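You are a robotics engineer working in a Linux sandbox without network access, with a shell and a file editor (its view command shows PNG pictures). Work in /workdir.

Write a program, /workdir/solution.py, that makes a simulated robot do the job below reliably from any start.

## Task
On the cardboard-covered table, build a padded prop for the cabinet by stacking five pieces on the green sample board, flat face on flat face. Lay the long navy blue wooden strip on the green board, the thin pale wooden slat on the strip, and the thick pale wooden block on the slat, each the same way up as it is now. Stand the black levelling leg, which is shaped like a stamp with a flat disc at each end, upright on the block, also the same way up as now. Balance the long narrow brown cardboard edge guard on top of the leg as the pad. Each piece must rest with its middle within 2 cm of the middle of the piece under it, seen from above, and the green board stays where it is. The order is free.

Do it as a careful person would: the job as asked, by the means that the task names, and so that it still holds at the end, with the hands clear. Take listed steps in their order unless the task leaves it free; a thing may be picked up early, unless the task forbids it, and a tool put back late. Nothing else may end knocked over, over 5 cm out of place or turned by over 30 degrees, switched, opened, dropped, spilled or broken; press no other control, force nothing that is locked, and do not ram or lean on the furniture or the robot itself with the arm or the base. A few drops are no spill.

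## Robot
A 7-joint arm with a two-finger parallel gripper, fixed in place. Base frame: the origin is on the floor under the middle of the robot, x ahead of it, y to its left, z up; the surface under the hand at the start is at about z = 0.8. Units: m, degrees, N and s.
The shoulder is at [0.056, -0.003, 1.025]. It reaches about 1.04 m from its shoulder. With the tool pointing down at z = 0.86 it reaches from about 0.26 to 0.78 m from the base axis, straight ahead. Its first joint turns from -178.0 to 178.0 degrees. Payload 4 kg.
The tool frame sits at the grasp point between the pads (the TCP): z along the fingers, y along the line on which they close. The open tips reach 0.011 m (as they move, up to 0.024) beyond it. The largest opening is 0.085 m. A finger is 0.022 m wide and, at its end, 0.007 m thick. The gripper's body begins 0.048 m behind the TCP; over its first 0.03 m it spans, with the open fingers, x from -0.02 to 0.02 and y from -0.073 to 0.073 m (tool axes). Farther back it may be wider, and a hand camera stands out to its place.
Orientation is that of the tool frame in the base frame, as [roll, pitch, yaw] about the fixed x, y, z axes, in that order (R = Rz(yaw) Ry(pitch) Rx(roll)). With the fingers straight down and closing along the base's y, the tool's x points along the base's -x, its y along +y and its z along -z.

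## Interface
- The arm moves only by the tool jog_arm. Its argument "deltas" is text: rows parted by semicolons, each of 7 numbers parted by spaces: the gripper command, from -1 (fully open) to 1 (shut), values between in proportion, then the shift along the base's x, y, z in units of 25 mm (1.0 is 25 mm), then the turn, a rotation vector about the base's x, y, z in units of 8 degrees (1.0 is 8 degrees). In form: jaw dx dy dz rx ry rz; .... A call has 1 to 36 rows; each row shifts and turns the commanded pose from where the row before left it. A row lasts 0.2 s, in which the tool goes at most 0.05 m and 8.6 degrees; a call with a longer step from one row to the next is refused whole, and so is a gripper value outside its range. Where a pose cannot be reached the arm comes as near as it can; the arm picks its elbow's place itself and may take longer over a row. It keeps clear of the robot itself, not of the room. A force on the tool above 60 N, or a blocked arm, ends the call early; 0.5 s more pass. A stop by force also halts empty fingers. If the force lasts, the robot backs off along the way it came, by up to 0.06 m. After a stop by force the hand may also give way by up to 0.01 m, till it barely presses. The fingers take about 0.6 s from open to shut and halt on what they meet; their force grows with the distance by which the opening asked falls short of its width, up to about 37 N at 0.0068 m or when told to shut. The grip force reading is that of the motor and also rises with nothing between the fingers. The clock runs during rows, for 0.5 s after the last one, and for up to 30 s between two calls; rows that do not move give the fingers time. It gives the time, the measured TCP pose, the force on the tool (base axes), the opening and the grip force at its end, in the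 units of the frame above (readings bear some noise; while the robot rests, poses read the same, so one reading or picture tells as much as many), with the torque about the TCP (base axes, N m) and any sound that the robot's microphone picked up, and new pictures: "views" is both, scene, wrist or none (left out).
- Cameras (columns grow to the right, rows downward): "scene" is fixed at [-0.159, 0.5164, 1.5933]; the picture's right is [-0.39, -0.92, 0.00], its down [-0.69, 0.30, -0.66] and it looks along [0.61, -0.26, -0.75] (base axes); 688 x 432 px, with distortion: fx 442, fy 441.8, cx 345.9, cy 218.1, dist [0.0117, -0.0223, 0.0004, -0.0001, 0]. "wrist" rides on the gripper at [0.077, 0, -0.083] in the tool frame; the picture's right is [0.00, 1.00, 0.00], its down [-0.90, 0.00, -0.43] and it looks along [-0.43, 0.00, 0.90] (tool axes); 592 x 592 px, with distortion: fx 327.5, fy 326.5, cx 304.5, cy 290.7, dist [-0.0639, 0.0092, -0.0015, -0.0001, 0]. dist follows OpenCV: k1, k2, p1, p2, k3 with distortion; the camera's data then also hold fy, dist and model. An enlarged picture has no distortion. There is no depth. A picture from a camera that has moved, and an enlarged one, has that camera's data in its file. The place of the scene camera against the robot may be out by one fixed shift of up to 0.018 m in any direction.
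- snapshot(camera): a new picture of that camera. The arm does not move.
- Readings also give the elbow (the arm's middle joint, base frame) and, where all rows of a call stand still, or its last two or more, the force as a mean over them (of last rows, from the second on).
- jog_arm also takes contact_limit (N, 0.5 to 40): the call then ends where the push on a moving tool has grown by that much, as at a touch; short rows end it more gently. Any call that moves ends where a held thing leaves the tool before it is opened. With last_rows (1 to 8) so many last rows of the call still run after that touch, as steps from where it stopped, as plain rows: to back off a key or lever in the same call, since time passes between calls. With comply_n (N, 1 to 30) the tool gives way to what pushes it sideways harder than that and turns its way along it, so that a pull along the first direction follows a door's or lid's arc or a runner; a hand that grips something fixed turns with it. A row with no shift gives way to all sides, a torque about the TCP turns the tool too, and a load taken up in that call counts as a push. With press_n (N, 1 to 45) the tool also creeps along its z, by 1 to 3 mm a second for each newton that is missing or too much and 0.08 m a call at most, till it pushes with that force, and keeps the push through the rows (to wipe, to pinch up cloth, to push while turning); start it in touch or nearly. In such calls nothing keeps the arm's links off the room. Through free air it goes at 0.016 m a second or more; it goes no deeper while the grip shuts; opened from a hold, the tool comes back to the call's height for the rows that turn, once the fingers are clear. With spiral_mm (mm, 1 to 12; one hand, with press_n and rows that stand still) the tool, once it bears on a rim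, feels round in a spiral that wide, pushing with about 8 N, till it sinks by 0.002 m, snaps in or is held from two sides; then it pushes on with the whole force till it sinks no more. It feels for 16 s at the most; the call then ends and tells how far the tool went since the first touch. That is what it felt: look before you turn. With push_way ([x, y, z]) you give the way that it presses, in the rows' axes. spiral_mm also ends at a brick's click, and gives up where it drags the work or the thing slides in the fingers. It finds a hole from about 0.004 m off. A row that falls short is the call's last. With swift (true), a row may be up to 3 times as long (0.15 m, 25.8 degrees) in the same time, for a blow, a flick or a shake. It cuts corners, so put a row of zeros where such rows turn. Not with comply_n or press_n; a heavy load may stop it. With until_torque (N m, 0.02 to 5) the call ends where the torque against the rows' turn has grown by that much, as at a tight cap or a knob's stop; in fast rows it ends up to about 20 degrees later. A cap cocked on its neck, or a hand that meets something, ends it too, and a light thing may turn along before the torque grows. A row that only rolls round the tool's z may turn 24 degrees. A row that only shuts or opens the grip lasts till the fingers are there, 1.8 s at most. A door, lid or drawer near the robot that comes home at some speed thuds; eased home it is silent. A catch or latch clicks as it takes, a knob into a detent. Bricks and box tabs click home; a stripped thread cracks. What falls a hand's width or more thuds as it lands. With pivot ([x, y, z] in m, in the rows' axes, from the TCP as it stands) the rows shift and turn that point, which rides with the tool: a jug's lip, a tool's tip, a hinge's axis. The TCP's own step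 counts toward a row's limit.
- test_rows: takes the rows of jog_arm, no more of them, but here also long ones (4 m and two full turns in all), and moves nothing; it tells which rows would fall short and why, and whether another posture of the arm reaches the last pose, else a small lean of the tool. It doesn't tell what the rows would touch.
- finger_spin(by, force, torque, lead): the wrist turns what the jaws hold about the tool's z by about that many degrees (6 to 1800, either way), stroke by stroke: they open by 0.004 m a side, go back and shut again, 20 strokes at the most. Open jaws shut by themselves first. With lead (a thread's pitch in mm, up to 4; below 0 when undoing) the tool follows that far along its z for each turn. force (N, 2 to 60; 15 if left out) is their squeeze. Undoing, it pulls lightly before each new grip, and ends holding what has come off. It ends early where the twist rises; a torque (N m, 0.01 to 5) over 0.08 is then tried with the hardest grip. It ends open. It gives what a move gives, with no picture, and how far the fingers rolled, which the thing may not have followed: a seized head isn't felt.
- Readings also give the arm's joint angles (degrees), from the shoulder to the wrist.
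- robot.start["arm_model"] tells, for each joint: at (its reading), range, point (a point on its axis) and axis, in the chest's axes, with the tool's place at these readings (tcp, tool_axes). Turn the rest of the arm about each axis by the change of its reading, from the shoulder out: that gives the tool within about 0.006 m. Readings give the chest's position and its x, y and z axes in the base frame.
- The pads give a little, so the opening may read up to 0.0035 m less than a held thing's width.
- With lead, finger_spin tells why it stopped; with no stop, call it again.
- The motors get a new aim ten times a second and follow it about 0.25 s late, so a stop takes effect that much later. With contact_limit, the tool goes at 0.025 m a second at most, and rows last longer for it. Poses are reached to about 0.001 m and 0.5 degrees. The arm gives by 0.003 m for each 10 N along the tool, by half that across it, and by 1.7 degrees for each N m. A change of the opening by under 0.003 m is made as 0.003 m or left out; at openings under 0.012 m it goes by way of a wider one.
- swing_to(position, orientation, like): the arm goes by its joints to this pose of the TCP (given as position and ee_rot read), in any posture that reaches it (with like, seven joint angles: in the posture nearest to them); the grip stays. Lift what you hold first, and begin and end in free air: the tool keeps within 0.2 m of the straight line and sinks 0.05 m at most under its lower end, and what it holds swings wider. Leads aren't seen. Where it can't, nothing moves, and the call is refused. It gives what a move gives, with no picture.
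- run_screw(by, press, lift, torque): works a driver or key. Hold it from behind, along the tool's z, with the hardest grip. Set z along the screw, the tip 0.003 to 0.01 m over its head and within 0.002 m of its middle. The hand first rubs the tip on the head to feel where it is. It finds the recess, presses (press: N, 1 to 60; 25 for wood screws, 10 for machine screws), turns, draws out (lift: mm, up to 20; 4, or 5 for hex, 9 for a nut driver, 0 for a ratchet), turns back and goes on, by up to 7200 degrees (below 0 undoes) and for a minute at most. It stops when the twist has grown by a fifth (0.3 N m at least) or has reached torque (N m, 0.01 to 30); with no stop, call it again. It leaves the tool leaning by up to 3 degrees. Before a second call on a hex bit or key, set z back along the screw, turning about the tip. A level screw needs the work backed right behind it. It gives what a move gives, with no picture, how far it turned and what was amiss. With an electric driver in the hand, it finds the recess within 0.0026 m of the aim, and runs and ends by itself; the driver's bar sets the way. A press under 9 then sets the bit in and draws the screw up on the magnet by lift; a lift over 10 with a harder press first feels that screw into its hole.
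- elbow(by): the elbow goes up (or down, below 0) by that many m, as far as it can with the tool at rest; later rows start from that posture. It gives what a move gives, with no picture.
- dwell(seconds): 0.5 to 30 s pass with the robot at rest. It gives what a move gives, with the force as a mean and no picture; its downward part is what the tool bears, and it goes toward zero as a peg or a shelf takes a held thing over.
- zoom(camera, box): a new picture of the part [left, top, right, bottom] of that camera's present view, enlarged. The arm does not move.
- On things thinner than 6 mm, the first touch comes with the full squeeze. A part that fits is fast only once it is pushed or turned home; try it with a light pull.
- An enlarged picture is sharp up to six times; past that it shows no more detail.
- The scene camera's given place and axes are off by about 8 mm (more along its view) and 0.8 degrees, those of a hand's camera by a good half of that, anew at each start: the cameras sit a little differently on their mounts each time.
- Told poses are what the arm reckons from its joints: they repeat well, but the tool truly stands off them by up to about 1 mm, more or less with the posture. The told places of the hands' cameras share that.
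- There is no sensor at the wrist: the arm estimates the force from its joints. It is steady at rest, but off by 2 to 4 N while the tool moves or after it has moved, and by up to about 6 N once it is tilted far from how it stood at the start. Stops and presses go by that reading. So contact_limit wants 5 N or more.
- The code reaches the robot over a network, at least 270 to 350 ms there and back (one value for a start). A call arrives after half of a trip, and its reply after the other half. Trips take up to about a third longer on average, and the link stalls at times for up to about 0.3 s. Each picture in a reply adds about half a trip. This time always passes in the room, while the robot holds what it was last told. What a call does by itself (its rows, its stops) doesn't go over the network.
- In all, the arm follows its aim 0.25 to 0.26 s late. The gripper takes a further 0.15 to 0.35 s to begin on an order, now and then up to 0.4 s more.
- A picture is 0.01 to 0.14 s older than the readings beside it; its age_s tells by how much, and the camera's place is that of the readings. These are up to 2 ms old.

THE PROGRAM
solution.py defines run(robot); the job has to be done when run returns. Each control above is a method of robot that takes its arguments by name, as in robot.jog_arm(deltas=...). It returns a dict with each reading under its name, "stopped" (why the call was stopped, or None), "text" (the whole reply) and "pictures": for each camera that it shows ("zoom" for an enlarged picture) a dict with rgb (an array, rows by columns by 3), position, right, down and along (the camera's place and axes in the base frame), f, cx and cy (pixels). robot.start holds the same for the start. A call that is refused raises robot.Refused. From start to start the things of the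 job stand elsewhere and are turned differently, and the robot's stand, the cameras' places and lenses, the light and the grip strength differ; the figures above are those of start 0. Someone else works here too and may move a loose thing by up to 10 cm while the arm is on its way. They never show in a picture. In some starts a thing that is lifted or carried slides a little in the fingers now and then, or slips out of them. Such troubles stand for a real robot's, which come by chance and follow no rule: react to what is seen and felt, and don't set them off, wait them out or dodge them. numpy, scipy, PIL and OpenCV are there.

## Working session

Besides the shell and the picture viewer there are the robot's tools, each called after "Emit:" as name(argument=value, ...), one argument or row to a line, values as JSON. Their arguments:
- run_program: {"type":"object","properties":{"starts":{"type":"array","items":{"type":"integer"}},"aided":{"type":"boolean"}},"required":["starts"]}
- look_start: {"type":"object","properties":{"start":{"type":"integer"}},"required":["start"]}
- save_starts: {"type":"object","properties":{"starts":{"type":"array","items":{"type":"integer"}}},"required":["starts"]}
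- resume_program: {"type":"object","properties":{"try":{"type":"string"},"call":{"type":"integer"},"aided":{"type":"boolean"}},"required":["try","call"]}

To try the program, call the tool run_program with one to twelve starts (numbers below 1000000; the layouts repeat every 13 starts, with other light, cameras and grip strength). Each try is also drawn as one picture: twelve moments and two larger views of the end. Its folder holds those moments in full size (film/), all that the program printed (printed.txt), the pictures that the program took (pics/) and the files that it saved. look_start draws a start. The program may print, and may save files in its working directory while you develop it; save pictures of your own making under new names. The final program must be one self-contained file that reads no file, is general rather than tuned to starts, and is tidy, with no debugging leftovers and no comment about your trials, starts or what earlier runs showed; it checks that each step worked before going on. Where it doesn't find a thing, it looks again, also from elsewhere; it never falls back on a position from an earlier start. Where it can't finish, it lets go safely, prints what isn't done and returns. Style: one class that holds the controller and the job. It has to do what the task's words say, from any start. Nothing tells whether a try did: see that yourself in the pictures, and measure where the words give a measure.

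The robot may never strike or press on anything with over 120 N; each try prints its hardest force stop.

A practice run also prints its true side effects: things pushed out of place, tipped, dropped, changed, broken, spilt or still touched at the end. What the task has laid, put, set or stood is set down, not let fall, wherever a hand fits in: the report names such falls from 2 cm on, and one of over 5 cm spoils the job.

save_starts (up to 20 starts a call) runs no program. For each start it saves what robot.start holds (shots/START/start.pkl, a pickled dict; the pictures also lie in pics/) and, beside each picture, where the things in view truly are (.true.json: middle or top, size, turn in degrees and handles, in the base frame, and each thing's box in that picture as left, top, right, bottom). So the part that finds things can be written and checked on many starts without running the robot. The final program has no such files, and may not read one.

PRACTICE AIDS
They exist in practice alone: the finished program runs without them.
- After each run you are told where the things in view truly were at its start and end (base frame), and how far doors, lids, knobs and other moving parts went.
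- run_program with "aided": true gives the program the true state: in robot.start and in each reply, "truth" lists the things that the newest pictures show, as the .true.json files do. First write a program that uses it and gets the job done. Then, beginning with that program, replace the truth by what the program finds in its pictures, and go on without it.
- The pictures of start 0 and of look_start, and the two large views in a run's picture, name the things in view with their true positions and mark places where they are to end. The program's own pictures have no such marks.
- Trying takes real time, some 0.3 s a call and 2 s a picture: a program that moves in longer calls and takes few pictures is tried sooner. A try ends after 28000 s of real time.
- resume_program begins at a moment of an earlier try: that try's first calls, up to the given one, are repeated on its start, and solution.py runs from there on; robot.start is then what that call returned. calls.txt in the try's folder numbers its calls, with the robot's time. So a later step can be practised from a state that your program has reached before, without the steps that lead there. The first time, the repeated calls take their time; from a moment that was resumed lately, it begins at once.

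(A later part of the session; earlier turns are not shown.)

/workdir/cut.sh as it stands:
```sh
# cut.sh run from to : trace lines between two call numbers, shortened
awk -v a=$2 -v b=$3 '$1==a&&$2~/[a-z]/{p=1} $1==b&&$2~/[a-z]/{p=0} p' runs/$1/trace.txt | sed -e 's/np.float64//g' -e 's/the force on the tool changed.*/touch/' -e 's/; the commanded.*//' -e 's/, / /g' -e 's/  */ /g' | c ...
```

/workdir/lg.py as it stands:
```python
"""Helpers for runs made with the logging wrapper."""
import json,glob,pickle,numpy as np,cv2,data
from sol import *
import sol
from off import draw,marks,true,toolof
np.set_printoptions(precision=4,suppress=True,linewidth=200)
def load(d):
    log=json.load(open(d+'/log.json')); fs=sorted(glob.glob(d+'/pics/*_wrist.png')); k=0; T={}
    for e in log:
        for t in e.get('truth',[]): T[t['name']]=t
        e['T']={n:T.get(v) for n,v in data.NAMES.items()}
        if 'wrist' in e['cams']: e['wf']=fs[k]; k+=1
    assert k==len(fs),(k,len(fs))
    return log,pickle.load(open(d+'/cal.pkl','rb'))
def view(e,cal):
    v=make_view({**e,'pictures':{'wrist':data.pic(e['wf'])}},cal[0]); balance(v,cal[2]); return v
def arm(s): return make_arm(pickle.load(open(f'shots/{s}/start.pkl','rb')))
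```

View /workdir/v/g.png

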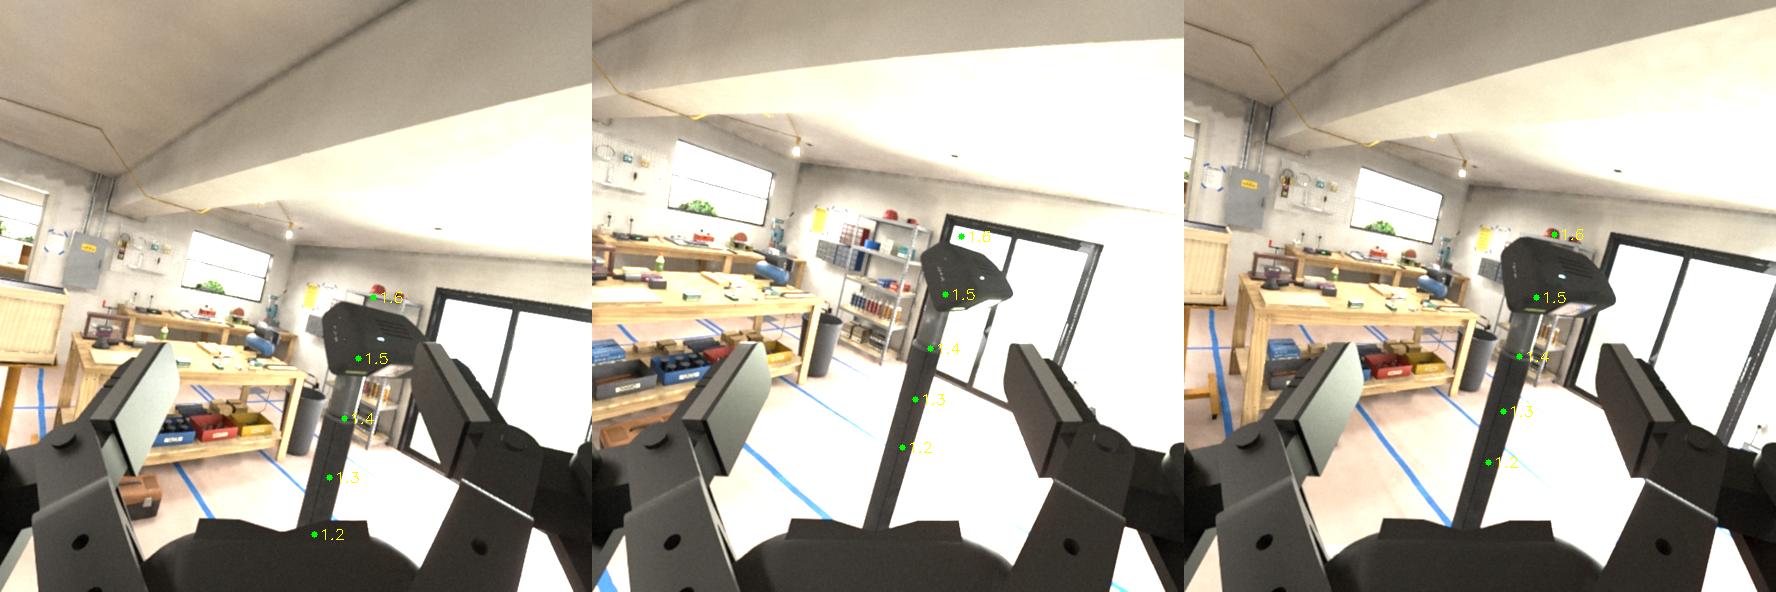

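```bash
cd /workdir && python3 - <<'E'
import glob,cv2,numpy as np
from lg import *
ims=[]
for s,n in ((1,86),(2,99),(5,124),(8,42)):
    d=f'runs/013_start{s}'; L,cal=load(d); es=[e for e in L[:n+1] if 'wf' in e][-3:]
    e=es[1]; v=view(e,cal)
    ims.append(np.vstack([cv2.resize(cv2.imread(sorted(glob.glob(d+'/film/*'))[-3]),(480,300)),cv2.resize(v.rgb[...,::-1],(480,480))]))
cv2.imwrite('v/g.png',np.hstack(ims))
E
for a in "1 72 88" "2 86 101"; do set -- $a; sh cut.sh 013_start$1 $2 $3 | grep -v "fit. \(board\|strip\|slat\|block\|guard\)" | cut -c1-150; done
```

```text
72 carry/carry/move 202.7 [0.5277 0.66 0.966] [180.0 -21.6 66.6] J [52 71 -44 4 38 85 12] F [0.5 -2.0 0.4] 0.0 17.2 out of reach approached as far as 
PRINT Looking again: the leg slipped out of the fingers.
73 clear_hand/let_go/set_opening 204.9 [0.5274 0.6602 0.9657] [180.0 -21.6 66.6] J [52 71 -44 4 38 85 12] F [0.5 -2.0 0.4] 0.0852 0.1 
74 clear_hand 207.2 [0.5169 0.6361 1.0306] [180.0 -21.6 66.7] J [50 65 -43 6 37 89 11] F [0.2 -1.1 0.4] 0.0852 0.1 
75 take_stock/tour/swing/rise 210.7 [0.3347 0.3815 1.1401] [179.7 0.1 66.5] J [28 29 -50 60 22 100 -4] F [0.1 0.3 0.4] 0.0852 0.2 
REFUSED take_stock/tour/swing it found no way there; nothing moved
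76 take_stock/tour/swing 214.3 [0.1962 0.5127 1.1898] [179.8 -32.1 55.3] J [82 9 -1 79 17 64 -32] F [-1.3 -0.2 0.7] 0.0852 0.1 
77 take_stock/tour/swing/move 216.2 [0.1879 0.4829 1.1898] [-179.6 -32.0 54.9] J [72 5 -14 83 18 64 -34] F [-0.6 0.7 1.4] 0.0852 0.0 
78 take_stock/tour 217.6 [0.1889 0.4824 1.1899] [179.8 -32.0 55.2] J [72 5 -14 83 19 64 -34] F [-1.9 0.6 0.9] 0.0852 0.0 PIC
79 take_stock/tour 220.1 [0.3454 0.4105 1.19] [179.8 -32.0 55.2] J [52 3 -3 86 0 59 0] F [-1.9 0.4 -0.2] 0.0852 0.0 PIC
80 take_stock/tour 222.7 [0.4701 0.2877 1.1904] [-179.7 -32.0 55.0] J [34 5 9 84 -18 65 34] F [-0.6 0.6 -0.8] 0.0852 0.1 PIC
 fit3 leg m0.14/0.15 s12/85 at [0.4363 0.6661 0.8534] tilt 0.0 moved [-1.1 1.7 0.3] err [-29.7 -52.9 20.4] 93
 fit3 leg m0.25/0.40 s5/17 at [0.7149 0.0464 0.8532] tilt 0.0 moved [-2.5 -2. 0.1] err [ 248.9 -672.6 20.2] 93
 fit3 leg m0.23/0.29 s31/82 at [0.4665 0.6997 0.8536] tilt 0.0 moved [-2.9 -0.8 0.5] err [ 0.5 -19.3 20.6] 93
 fit3 leg m0.12/0.19 s3/22 at [0.2845 0.3102 0.9599] tilt 0.0 moved [18. 8.2 -0. ] err [-181.5 -408.8 126.9] 93
 fit3 leg m0.07/0.14 s4/35 at [0.0427 0.2546 0.835 ] tilt 93.6 moved [ 5.4 -1.8 -0.3] err [-423.3 -464.4 2. ] 93
 fit3 leg m0.29/0.51 s6/19 at [0.7381 0.0121 0.8353] tilt 93.6 moved [ 4.8 -4.4 0.1] err [ 272.1 -706.9 2.3] 93
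 fit3 leg m0.30/0.38 s48/97 at [0.4661 0.7143 0.8304] tilt 93.6 moved [ 0.7 13.9 -4.8] err [ 0.1 -4.7 -2.6] 93
 fit3 leg m0.07/0.18 s7/105 at [0.3915 0.3085 0.8429] tilt 93.6 moved [ 1.7 -0.7 -1. ] err [ -74.5 -410.5 9.9] 93
 fit3 leg m0.09/0.18 s11/121 at [0.3787 0.3375 0.8441] tilt 93.6 moved [0.9 0.3 0.2] err [ -87.3 -381.5 11.1] 93
 fit3 leg m0.15/0.25 s18/110 at [0.4029 0.2856 0.8441] tilt 93.6 moved [1.1 4.4 0.2] err [ -63.1 -433.4 11.1] 93
 fit3 leg m0.09/0.18 s11/116 at [0.3911 0.3129 0.8639] tilt 93.6 moved [0.8 2.9 0.4] err [ -74.9 -406.1 30.9] 93
 fit3 leg m0.08/0.18 s8/63 at [0.2704 0.2812 0.9419] tilt 93.6 moved [ 3.9 -0.7 -0.2] err [-195.6 -437.8 108.9] 93
 fit3 leg m0.24/0.29 s22/76 at [0.4374 0.6691 0.8129] tilt 12.7 moved [ 0. 4.7 -40.2] err [-28.6 -49.9 -20.1] 93
 fit3 leg m0.43/0.52 s7/13 at [0.7124 0.0514 0.8558] tilt 4.8 moved [-4.9 2.9 2.7] err [ 246.4 -667.6 22.8] 93
 fit3 leg m0.29/0.39 s44/88 at [0.4632 0.7117 0.8412] tilt 13.2 moved [ -6.2 11.2 -11.9] err [-2.8 -7.3 8.2] 93
 fit3 leg m0.26/0.31 s8/25 at [0.2793 0.3161 0.9644] tilt 10.3 moved [12.9 14.1 4.5] err [-186.7 -402.9 131.4] 93
 fit3 leg m0.07/0.15 s4/33 at [0.0472 0.2552 0.8384] tilt 94.1 moved [ 9.8 -1.3 3.1] err [-418.8 -463.8 5.4] 93
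 fit3 leg m0.22/0.44 s4/19 at [0.7308 0.0225 0.8457] tilt 97.1 moved [-2.6 6. 10.4] err [ 264.8 -696.5 12.7] 93
 fit3 leg m0.40/0.51 s54/85 at [0.4652 0.7177 0.8287] tilt 82.5 moved [-0.1 17.3 -6.6] err [-0.8 -1.3 -4.3] 93
 fit3 leg m0.17/0.35 s13/76 at [0.3749 0.302 0.8095] tilt 86.5 moved [-14.9 -7.2 -34.4] err [ -91.1 -417. -23.5] 93
 fit3 leg m0.18/0.38 s16/81 at [0.3652 0.3233 0.8155] tilt 99.6 moved [-12.6 -13.9 -28.4] err [-100.8 -395.7 -17.5] 93
 fit3 leg m0.27/0.42 s21/79 at [0.3859 0.2858 0.8301] tilt 97.1 moved [-15.9 4.6 -13.8] err [ -80.1 -433.2 -2.9] 93
 fit3 leg m0.32/0.42 s19/58 at [0.3762 0.2926 0.8146] tilt 87.2 moved [-14.1 -17.4 -48.9] err [ -89.8 -426.4 -18.4] 93
 fit3 leg m0.07/0.17 s8/62 at [0.272 0.282 0.9466] tilt 94.8 moved [5.5 0. 4.6] err [-194. -437. 113.6] 93
 fit3 leg m0.14/0.15 s12/85 at [0.4363 0.6661 0.8534] tilt 0.0 moved [-1.1 1.7 0.3] err [-29.7 -52.9 20.4] 93
 fit3 leg m0.25/0.40 s5/17 at [0.7149 0.0464 0.8532] tilt 0.0 moved [-2.5 -2. 0.1] err [ 248.9 -672.6 20.2] 93
 fit3 leg m0.23/0.29 s31/82 at [0.4665 0.6997 0.8536] tilt 0.0 moved [-2.9 -0.8 0.5] err [ 0.5 -19.3 20.6] 93
 fit3 leg m0.12/0.19 s3/22 at [0.2845 0.3102 0.9599] tilt 0.0 moved [18. 8.2 -0. ] err [-181.5 -408.8 126.9] 93
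 fit3 leg m0.07/0.14 s4/35 at [0.0427 0.2546 0.835 ] tilt 93.6 moved [ 5.4 -1.8 -0.3] err [-423.3 -464.4 2. ] 93
 fit3 leg m0.29/0.51 s6/19 at [0.7381 0.0121 0.8353] tilt 93.6 moved [ 4.8 -4.4 0.1] err [ 272.1 -706.9 2.3] 93
 fit3 leg m0.30/0.38 s48/97 at [0.4661 0.7143 0.8304] tilt 93.6 moved [ 0.7 13.9 -4.8] err [ 0.1 -4.7 -2.6] 93
 fit3 leg m0.07/0.18 s7/105 at [0.3915 0.3085 0.8429] tilt 93.6 moved [ 1.7 -0.7 -1. ] err [ -74.5 -410.5 9.9] 93
 fit3 leg m0.09/0.18 s11/121 at [0.3787 0.3375 0.8441] tilt 93.6 moved [0.9 0.3 0.2] err [ -87.3 -381.5 11.1] 93
 fit3 leg m0.15/0.25 s18/110 at [0.4029 0.2856 0.8441] tilt 93.6 moved [1.1 4.4 0.2] err [ -63.1 -433.4 11.1] 93
 fit3 leg m0.09/0.18 s11/116 at [0.3911 0.3129 0.8639] tilt 93.6 moved [0.8 2.9 0.4] err [ -74.9 -406.1 30.9] 93
 fit3 leg m0.08/0.18 s8/63 at [0.2704 0.2812 0.9419] tilt 93.6 moved [ 3.9 -0.7 -0.2] err [-195.6 -437.8 108.9] 93
 fit3 leg m0.24/0.29 s22/76 at [0.4374 0.6691 0.8129] tilt 12.7 moved [ 0. 4.7 -40.2] err [-28.6 -49.9 -20.1] 93
 fit3 leg m0.43/0.52 s7/13 at [0.7124 0.0514 0.8558] tilt 4.8 moved [-4.9 2.9 2.7] err [ 246.4 -667.6 22.8] 93
 fit3 leg m0.29/0.39 s44/88 at [0.4632 0.7117 0.8412] tilt 13.2 moved [ -6.2 11.2 -11.9] err [-2.8 -7.3 8.2] 93
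 fit3 leg m0.26/0.31 s8/25 at [0.2793 0.3161 0.9644] tilt 10.3 moved [12.9 14.1 4.5] err [-186.7 -402.9 131.4] 93
 fit3 leg m0.07/0.15 s4/33 at [0.0472 0.2552 0.8384] tilt 94.1 moved [ 9.8 -1.3 3.1] err [-418.8 -463.8 5.4] 93
 fit3 leg m0.22/0.44 s4/19 at [0.7308 0.0225 0.8457] tilt 97.1 moved [-2.6 6. 10.4] err [ 264.8 -696.5 12.7] 93
 fit3 leg m0.40/0.51 s54/85 at [0.4652 0.7177 0.8287] tilt 82.5 moved [-0.1 17.3 -6.6] err [-0.8 -1.3 -4.3] 93
 fit3 leg m0.17/0.35 s13/76 at [0.3749 0.302 0.8095] tilt 86.5 moved [-14.9 -7.2 -34.4] err [ -91.1 -417. -23.5] 93
 fit3 leg m0.18/0.38 s16/81 at [0.3652 0.3233 0.8155] tilt 99.6 moved [-12.6 -13.9 -28.4] err [-100.8 -395.7 -17.5] 93
 fit3 leg m0.27/0.42 s21/79 at [0.3859 0.2858 0.8301] tilt 97.1 moved [-15.9 4.6 -13.8] err [ -80.1 -433.2 -2.9] 93
 fit3 leg m0.32/0.42 s19/58 at [0.3762 0.2926 0.8146] tilt 87.2 moved [-14.1 -17.4 -48.9] err [ -89.8 -426.4 -18.4] 93
 fit3 leg m0.07/0.17 s8/62 at [0.272 0.282 0.9466] tilt 94.8 moved [5.5 0. 4.6] err [-194. -437. 113.6] 93
81 take_stock/sweep/tour/swing 234.1 [0.3555 0.2982 1.1801] [179.9 4.7 -165.0] J [44 12 -4 68 3 96 148] F [-0.2 -0.2 0.6] 0.0852 0.0 
82 take_stock/sweep/tour 235.6 [0.356 0.2979 1.1801] [-179.7 5.1 -164.5] J [44 12 -4 68 4 95 148] F [0.3 -0.7 1.9] 0.0852 0.1 PIC
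83 take_stock/sweep/tour 238.7 [0.2531 0.4184 1.1797] [179.8 -9.9 155.3] J [58 22 -1 56 -10 103 94] F [-0.2 -1.2 1.4] 0.0852 0.0 PIC
84 take_stock/sweep/tour 243.6 [0.2298 0.47 1.2001] [180.0 -21.7 70.1] J [74 10 6 71 -2 77 1] F [-2.0 -1.2 0.9] 0.0852 0.0 PIC
85 take_stock/sweep/tour 246.6 [0.4119 0.3549 1.2204] [180.0 -25.2 45.3] J [62 8 21 72 -4 76 4] F [0.2 0.2 0.1] 0.0852 0.0 PIC
86 take_stock/sweep/tour 249.6 [0.5286 0.1735 1.1996] [-179.8 -22.2 20.1] J [44 10 31 72 -8 77 6] F [-1.5 -0.3 0.3] 0.0852 0.1 PIC
87 take_stock/sweep/tour 254.5 [0.4768 0.1956 1.1804] [-179.8 -9.8 -64.6] J [55 24 44 57 -7 103 -80] F [0.2 -1.2 0.4] 0.0852 0.0 PIC
 fit6 leg m0.19/0.27 s9/46 at [-0.0438 0.1757 0.8529] tilt 0.0 moved [-1.2 -4.8 -0.2] err [-509.8 -543.3 19.9] 93
 fit6 leg m0.24/0.32 s50/118 at [0.4584 0.7014 0.8544] tilt 0.1 moved [-3. 0.9 1.4] err [ -7.6 -17.6 21.4] 93
 fit6 leg m0.12/0.13 s18/143 at [0.4365 0.6665 0.8535] tilt 0.0 moved [-0.9 2.1 0.5] err [-29.5 -52.5 20.5] 93
 fit6 leg m0.16/0.33 s7/44 at [-0.0519 0.1668 0.8351] tilt 93.6 moved [-1.3 -1.7 -0.1] err [-517.9 -552.2 2.1] 93
 fit6 leg m0.69/0.75 s101/121 at [0.4661 0.7201 0.8317] tilt 93.6 moved [-11.2 -8.4 -3.6] err [ 0.1 1.1 -1.3] 93
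 fit6 leg m0.32/0.39 s65/117 at [0.4661 0.7147 0.8326] tilt 93.6 moved [ 0.7 14.2 -2.7] err [ 0.1 -4.3 -0.4] 93
 fit6 leg m0.36/0.39 s21/56 at [-0.0623 0.1551 0.8062] tilt 8.8 moved [-19.6 -25.3 -46.9] err [-528.3 -563.9 -26.8] 93
 fit6 leg m0.29/0.36 s54/117 at [0.4571 0.6973 0.8574] tilt 5.3 moved [-4.3 -3.1 4.3] err [ -8.9 -21.7 24.4] 93
 fit6 leg m0.17/0.24 s22/127 at [0.4384 0.6596 0.8741] tilt 9.6 moved [ 1. -4.9 21. ] err [-27.6 -59.4 41.1] 93
 fit6 leg m0.22/0.41 s14/63 at [-0.0672 0.1454 0.7856] tilt 106.2 moved [-16.6 -23.1 -49.7] err [-533.2 -573.6 -47.4] 93
 fit6 leg m0.69/0.74 s99/122 at [0.4663 0.7203 0.8312] tilt 93.5 moved [-11.1 -8.2 -4. ] err [ 0.3 1.3 -1.8] 93
 fit6 leg m0.40/0.50 s69/108 at [0.4667 0.718 0.8271] tilt 81.8 moved [ 1.4 17.5 -8.2] err [ 0.7 -1. -5.9] 93
PRINT Looking again: there is no clear way to move the leg.
86 carry/carry/move 238.1 [0.6002 0.4951 1.0099] [179.9 -66.2 39.6] J [43 35 -2 103 -12 -25 10] F [1.3 0.0 -2.0] 0.0 19.8 PIC
PRINT Looking again: the leg slipped out of the fingers.
87 clear_hand/let_go/set_opening 240.3 [0.6002 0.4951 1.0098] [179.9 -66.2 39.6] J [43 35 -2 103 -12 -25 10] F [1.2 0.1 -2.0] 0.0851 0.1 
88 clear_hand 242.5 [0.5508 0.4548 1.0374] [179.9 -66.2 39.6] J [44 26 -2 114 -13 -27 10] F [0.7 -0.6 -2.7] 0.0851 0.1 
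89 take_stock/tour/swing/rise 244.4 [0.4619 0.3742 1.1307] [179.9 -66.2 39.6] J [48 2 2 125 -25 -15 22] F [0.6 -1.1 -2.1] 0.0851 0.1 
90 take_stock/tour/swing 249.3 [0.2925 0.4428 1.19] [-179.8 -32.2 42.3] J [76 5 5 84 16 63 -32] F [-0.1 -0.2 -0.7] 0.0851 0.1 
91 take_stock/tour 250.7 [0.2932 0.4424 1.1904] [179.7 -31.9 42.5] J [76 5 5 84 16 64 -32] F [-0.1 0.1 -1.2] 0.0851 0.0 PIC
92 take_stock/tour 253.3 [0.4301 0.3362 1.1893] [-179.8 -32.1 41.8] J [57 2 16 86 -1 59 1] F [0.2 -0.7 -2.3] 0.0851 0.1 PIC
93 take_stock/tour 255.8 [0.5233 0.1894 1.1901] [-179.9 -32.0 42.4] J [38 5 28 84 -21 65 36] F [0.0 0.7 -1.3] 0.0851 0.1 PIC
 fit3 leg m0.28/0.37 s8/27 at [ 0.7304 -0.0582 0.8528] tilt 0.0 moved [-3.4 1.9 -0.2] err [ 156.4 -637.2 16.8] 94
 fit3 leg m0.36/0.42 s13/32 at [ 0.7074 -0.0237 0.853 ] tilt 0.0 moved [-6.4 4.4 0. ] err [ 133.4 -602.7 17. ] 94
 fit3 leg m0.17/0.25 s8/45 at [0.1812 0.2358 0.8354] tilt 93.6 moved [-0.6 -4. 0.2] err [-392.8 -343.2 -0.6] 94
 fit3 leg m0.31/0.42 s12/40 at [ 0.7311 -0.0495 0.835 ] tilt 93.6 moved [-2.8 6.7 -0.2] err [ 157.1 -628.5 -1. ] 94
 fit3 leg m0.21/0.26 s8/38 at [0.2757 0.1239 0.8353] tilt 93.6 moved [-2.1 -4. 0.1] err [-298.3 -455.1 -0.7] 94
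 fit3 leg m0.31/0.41 s9/28 at [ 0.7346 -0.0566 0.8478] tilt 6.0 moved [ 0.8 3.6 -5.3] err [ 160.6 -635.6 11.8] 94
 fit3 leg m0.30/0.39 s11/33 at [ 0.7138 -0.0247 0.8571] tilt 1.8 moved [-0. 3.4 4.1] err [ 139.8 -603.7 21.1] 94
 fit3 leg m0.16/0.23 s7/45 at [0.1818 0.2362 0.8376] tilt 94.5 moved [ 0. -3.7 2.4] err [-392.2 -342.8 1.6] 94
 fit3 leg m0.24/0.43 s11/40 at [ 0.7299 -0.0481 0.8433] tilt 92.7 moved [-4. 8. 8.1] err [ 155.9 -627.1 7.3] 94
 fit3 leg m0.10/0.15 s6/40 at [0.2788 0.1248 0.8331] tilt 90.1 moved [ 1. -3.1 -2.1] err [-295.2 -454.2 -2.9] 94
 fit3 leg m0.28/0.37 s8/27 at [ 0.7304 -0.0582 0.8528] tilt 0.0 moved [-3.4 1.9 -0.2] err [ 156.4 -637.2 16.8] 94
 fit3 leg m0.36/0.42 s13/32 at [ 0.7074 -0.0237 0.853 ] tilt 0.0 moved [-6.4 4.4 0. ] err [ 133.4 -602.7 17. ] 94
 fit3 leg m0.17/0.25 s8/45 at [0.1812 0.2358 0.8354] tilt 93.6 moved [-0.6 -4. 0.2] err [-392.8 -343.2 -0.6] 94
 fit3 leg m0.31/0.42 s12/40 at [ 0.7311 -0.0495 0.835 ] tilt 93.6 moved [-2.8 6.7 -0.2] err [ 157.1 -628.5 -1. ] 94
 fit3 leg m0.21/0.26 s8/38 at [0.2757 0.1239 0.8353] tilt 93.6 moved [-2.1 -4. 0.1] err [-298.3 -455.1 -0.7] 94
 fit3 leg m0.31/0.41 s9/28 at [ 0.7346 -0.0566 0.8478] tilt 6.0 moved [ 0.8 3.6 -5.3] err [ 160.6 -635.6 11.8] 94
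 fit3 leg m0.30/0.39 s11/33 at [ 0.7138 -0.0247 0.8571] tilt 1.8 moved [-0. 3.4 4.1] err [ 139.8 -603.7 21.1] 94
 fit3 leg m0.16/0.23 s7/45 at [0.1818 0.2362 0.8376] tilt 94.5 moved [ 0. -3.7 2.4] err [-392.2 -342.8 1.6] 94
 fit3 leg m0.24/0.43 s11/40 at [ 0.7299 -0.0481 0.8433] tilt 92.7 moved [-4. 8. 8.1] err [ 155.9 -627.1 7.3] 94
 fit3 leg m0.10/0.15 s6/40 at [0.2788 0.1248 0.8331] tilt 90.1 moved [ 1. -3.1 -2.1] err [-295.2 -454.2 -2.9] 94
94 take_stock/sweep/tour/swing 265.7 [0.4051 0.2402 1.1799] [179.8 5.0 -175.3] J [37 12 0 69 2 95 149] F [0.1 0.6 -0.1] 0.0851 0.0 
95 take_stock/sweep/tour 267.1 [0.4046 0.2388 1.1799] [-179.7 5.1 -175.3] J [37 12 0 69 3 95 148] F [-0.9 0.3 -0.9] 0.0851 0.0 PIC
96 take_stock/sweep/tour 270.2 [0.3259 0.3762 1.1799] [179.8 -10.1 145.0] J [48 22 1 56 -11 104 95] F [-1.4 -1.5 -0.9] 0.0851 0.1 PIC
97 take_stock/sweep/tour 275.1 [0.3112 0.4322 1.2001] [-179.9 -21.8 59.7] J [66 10 8 71 -2 77 2] F [0.1 0.1 -1.9] 0.0851 0.0 PIC
98 take_stock/sweep/tour 278.1 [0.4713 0.2851 1.2201] [-179.8 -25.2 35.0] J [49 8 18 72 -4 76 4] F [-0.4 0.5 -1.8] 0.0851 0.1 PIC
99 take_stock/sweep/tour 281.0 [0.553 0.085 1.2002] [179.9 -22.0 9.4] J [35 10 33 72 -8 77 6] F [0.0 0.5 -1.1] 0.0851 0.1 PIC
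100 take_stock/sweep/tour 286.0 [0.5051 0.1175 1.1795] [179.9 -10.0 -75.0] J [46 25 46 57 -8 104 -80] F [-1.1 0.0 -0.2] 0.0851 0.1 PIC
 fit6 leg m0.19/0.25 s13/67 at [ 0.2125 -0.0664 0.8536] tilt 0.0 moved [-9.3 1.7 0.6] err [-361.5 -645.4 17.6] 94
 fit6 leg m0.27/0.30 s24/87 at [ 0.7109 -0.0188 0.8527] tilt 0.0 moved [-2.9 1.3 -0.4] err [ 136.9 -597.8 16.7] 94
 fit6 leg m0.94/0.95 s184/195 at [0.5725 0.58 0.8346] tilt 93.7 moved [-1.3 0.1 -0.6] err [-1.5 1. -1.4] 94
 fit6 leg m0.27/0.37 s31/112 at [ 0.7369 -0.0576 0.8357] tilt 93.6 moved [ 3. -1.5 0.6] err [ 162.9 -636.6 -0.3] 94
 fit6 leg m0.10/0.18 s5/48 at [-0.0099 0.1598 0.8352] tilt 93.6 moved [ 4.3 -0.1 0. ] err [-583.9 -419.2 -0.8] 94
PRINT Looking again: there is no clear way to move the leg.
```

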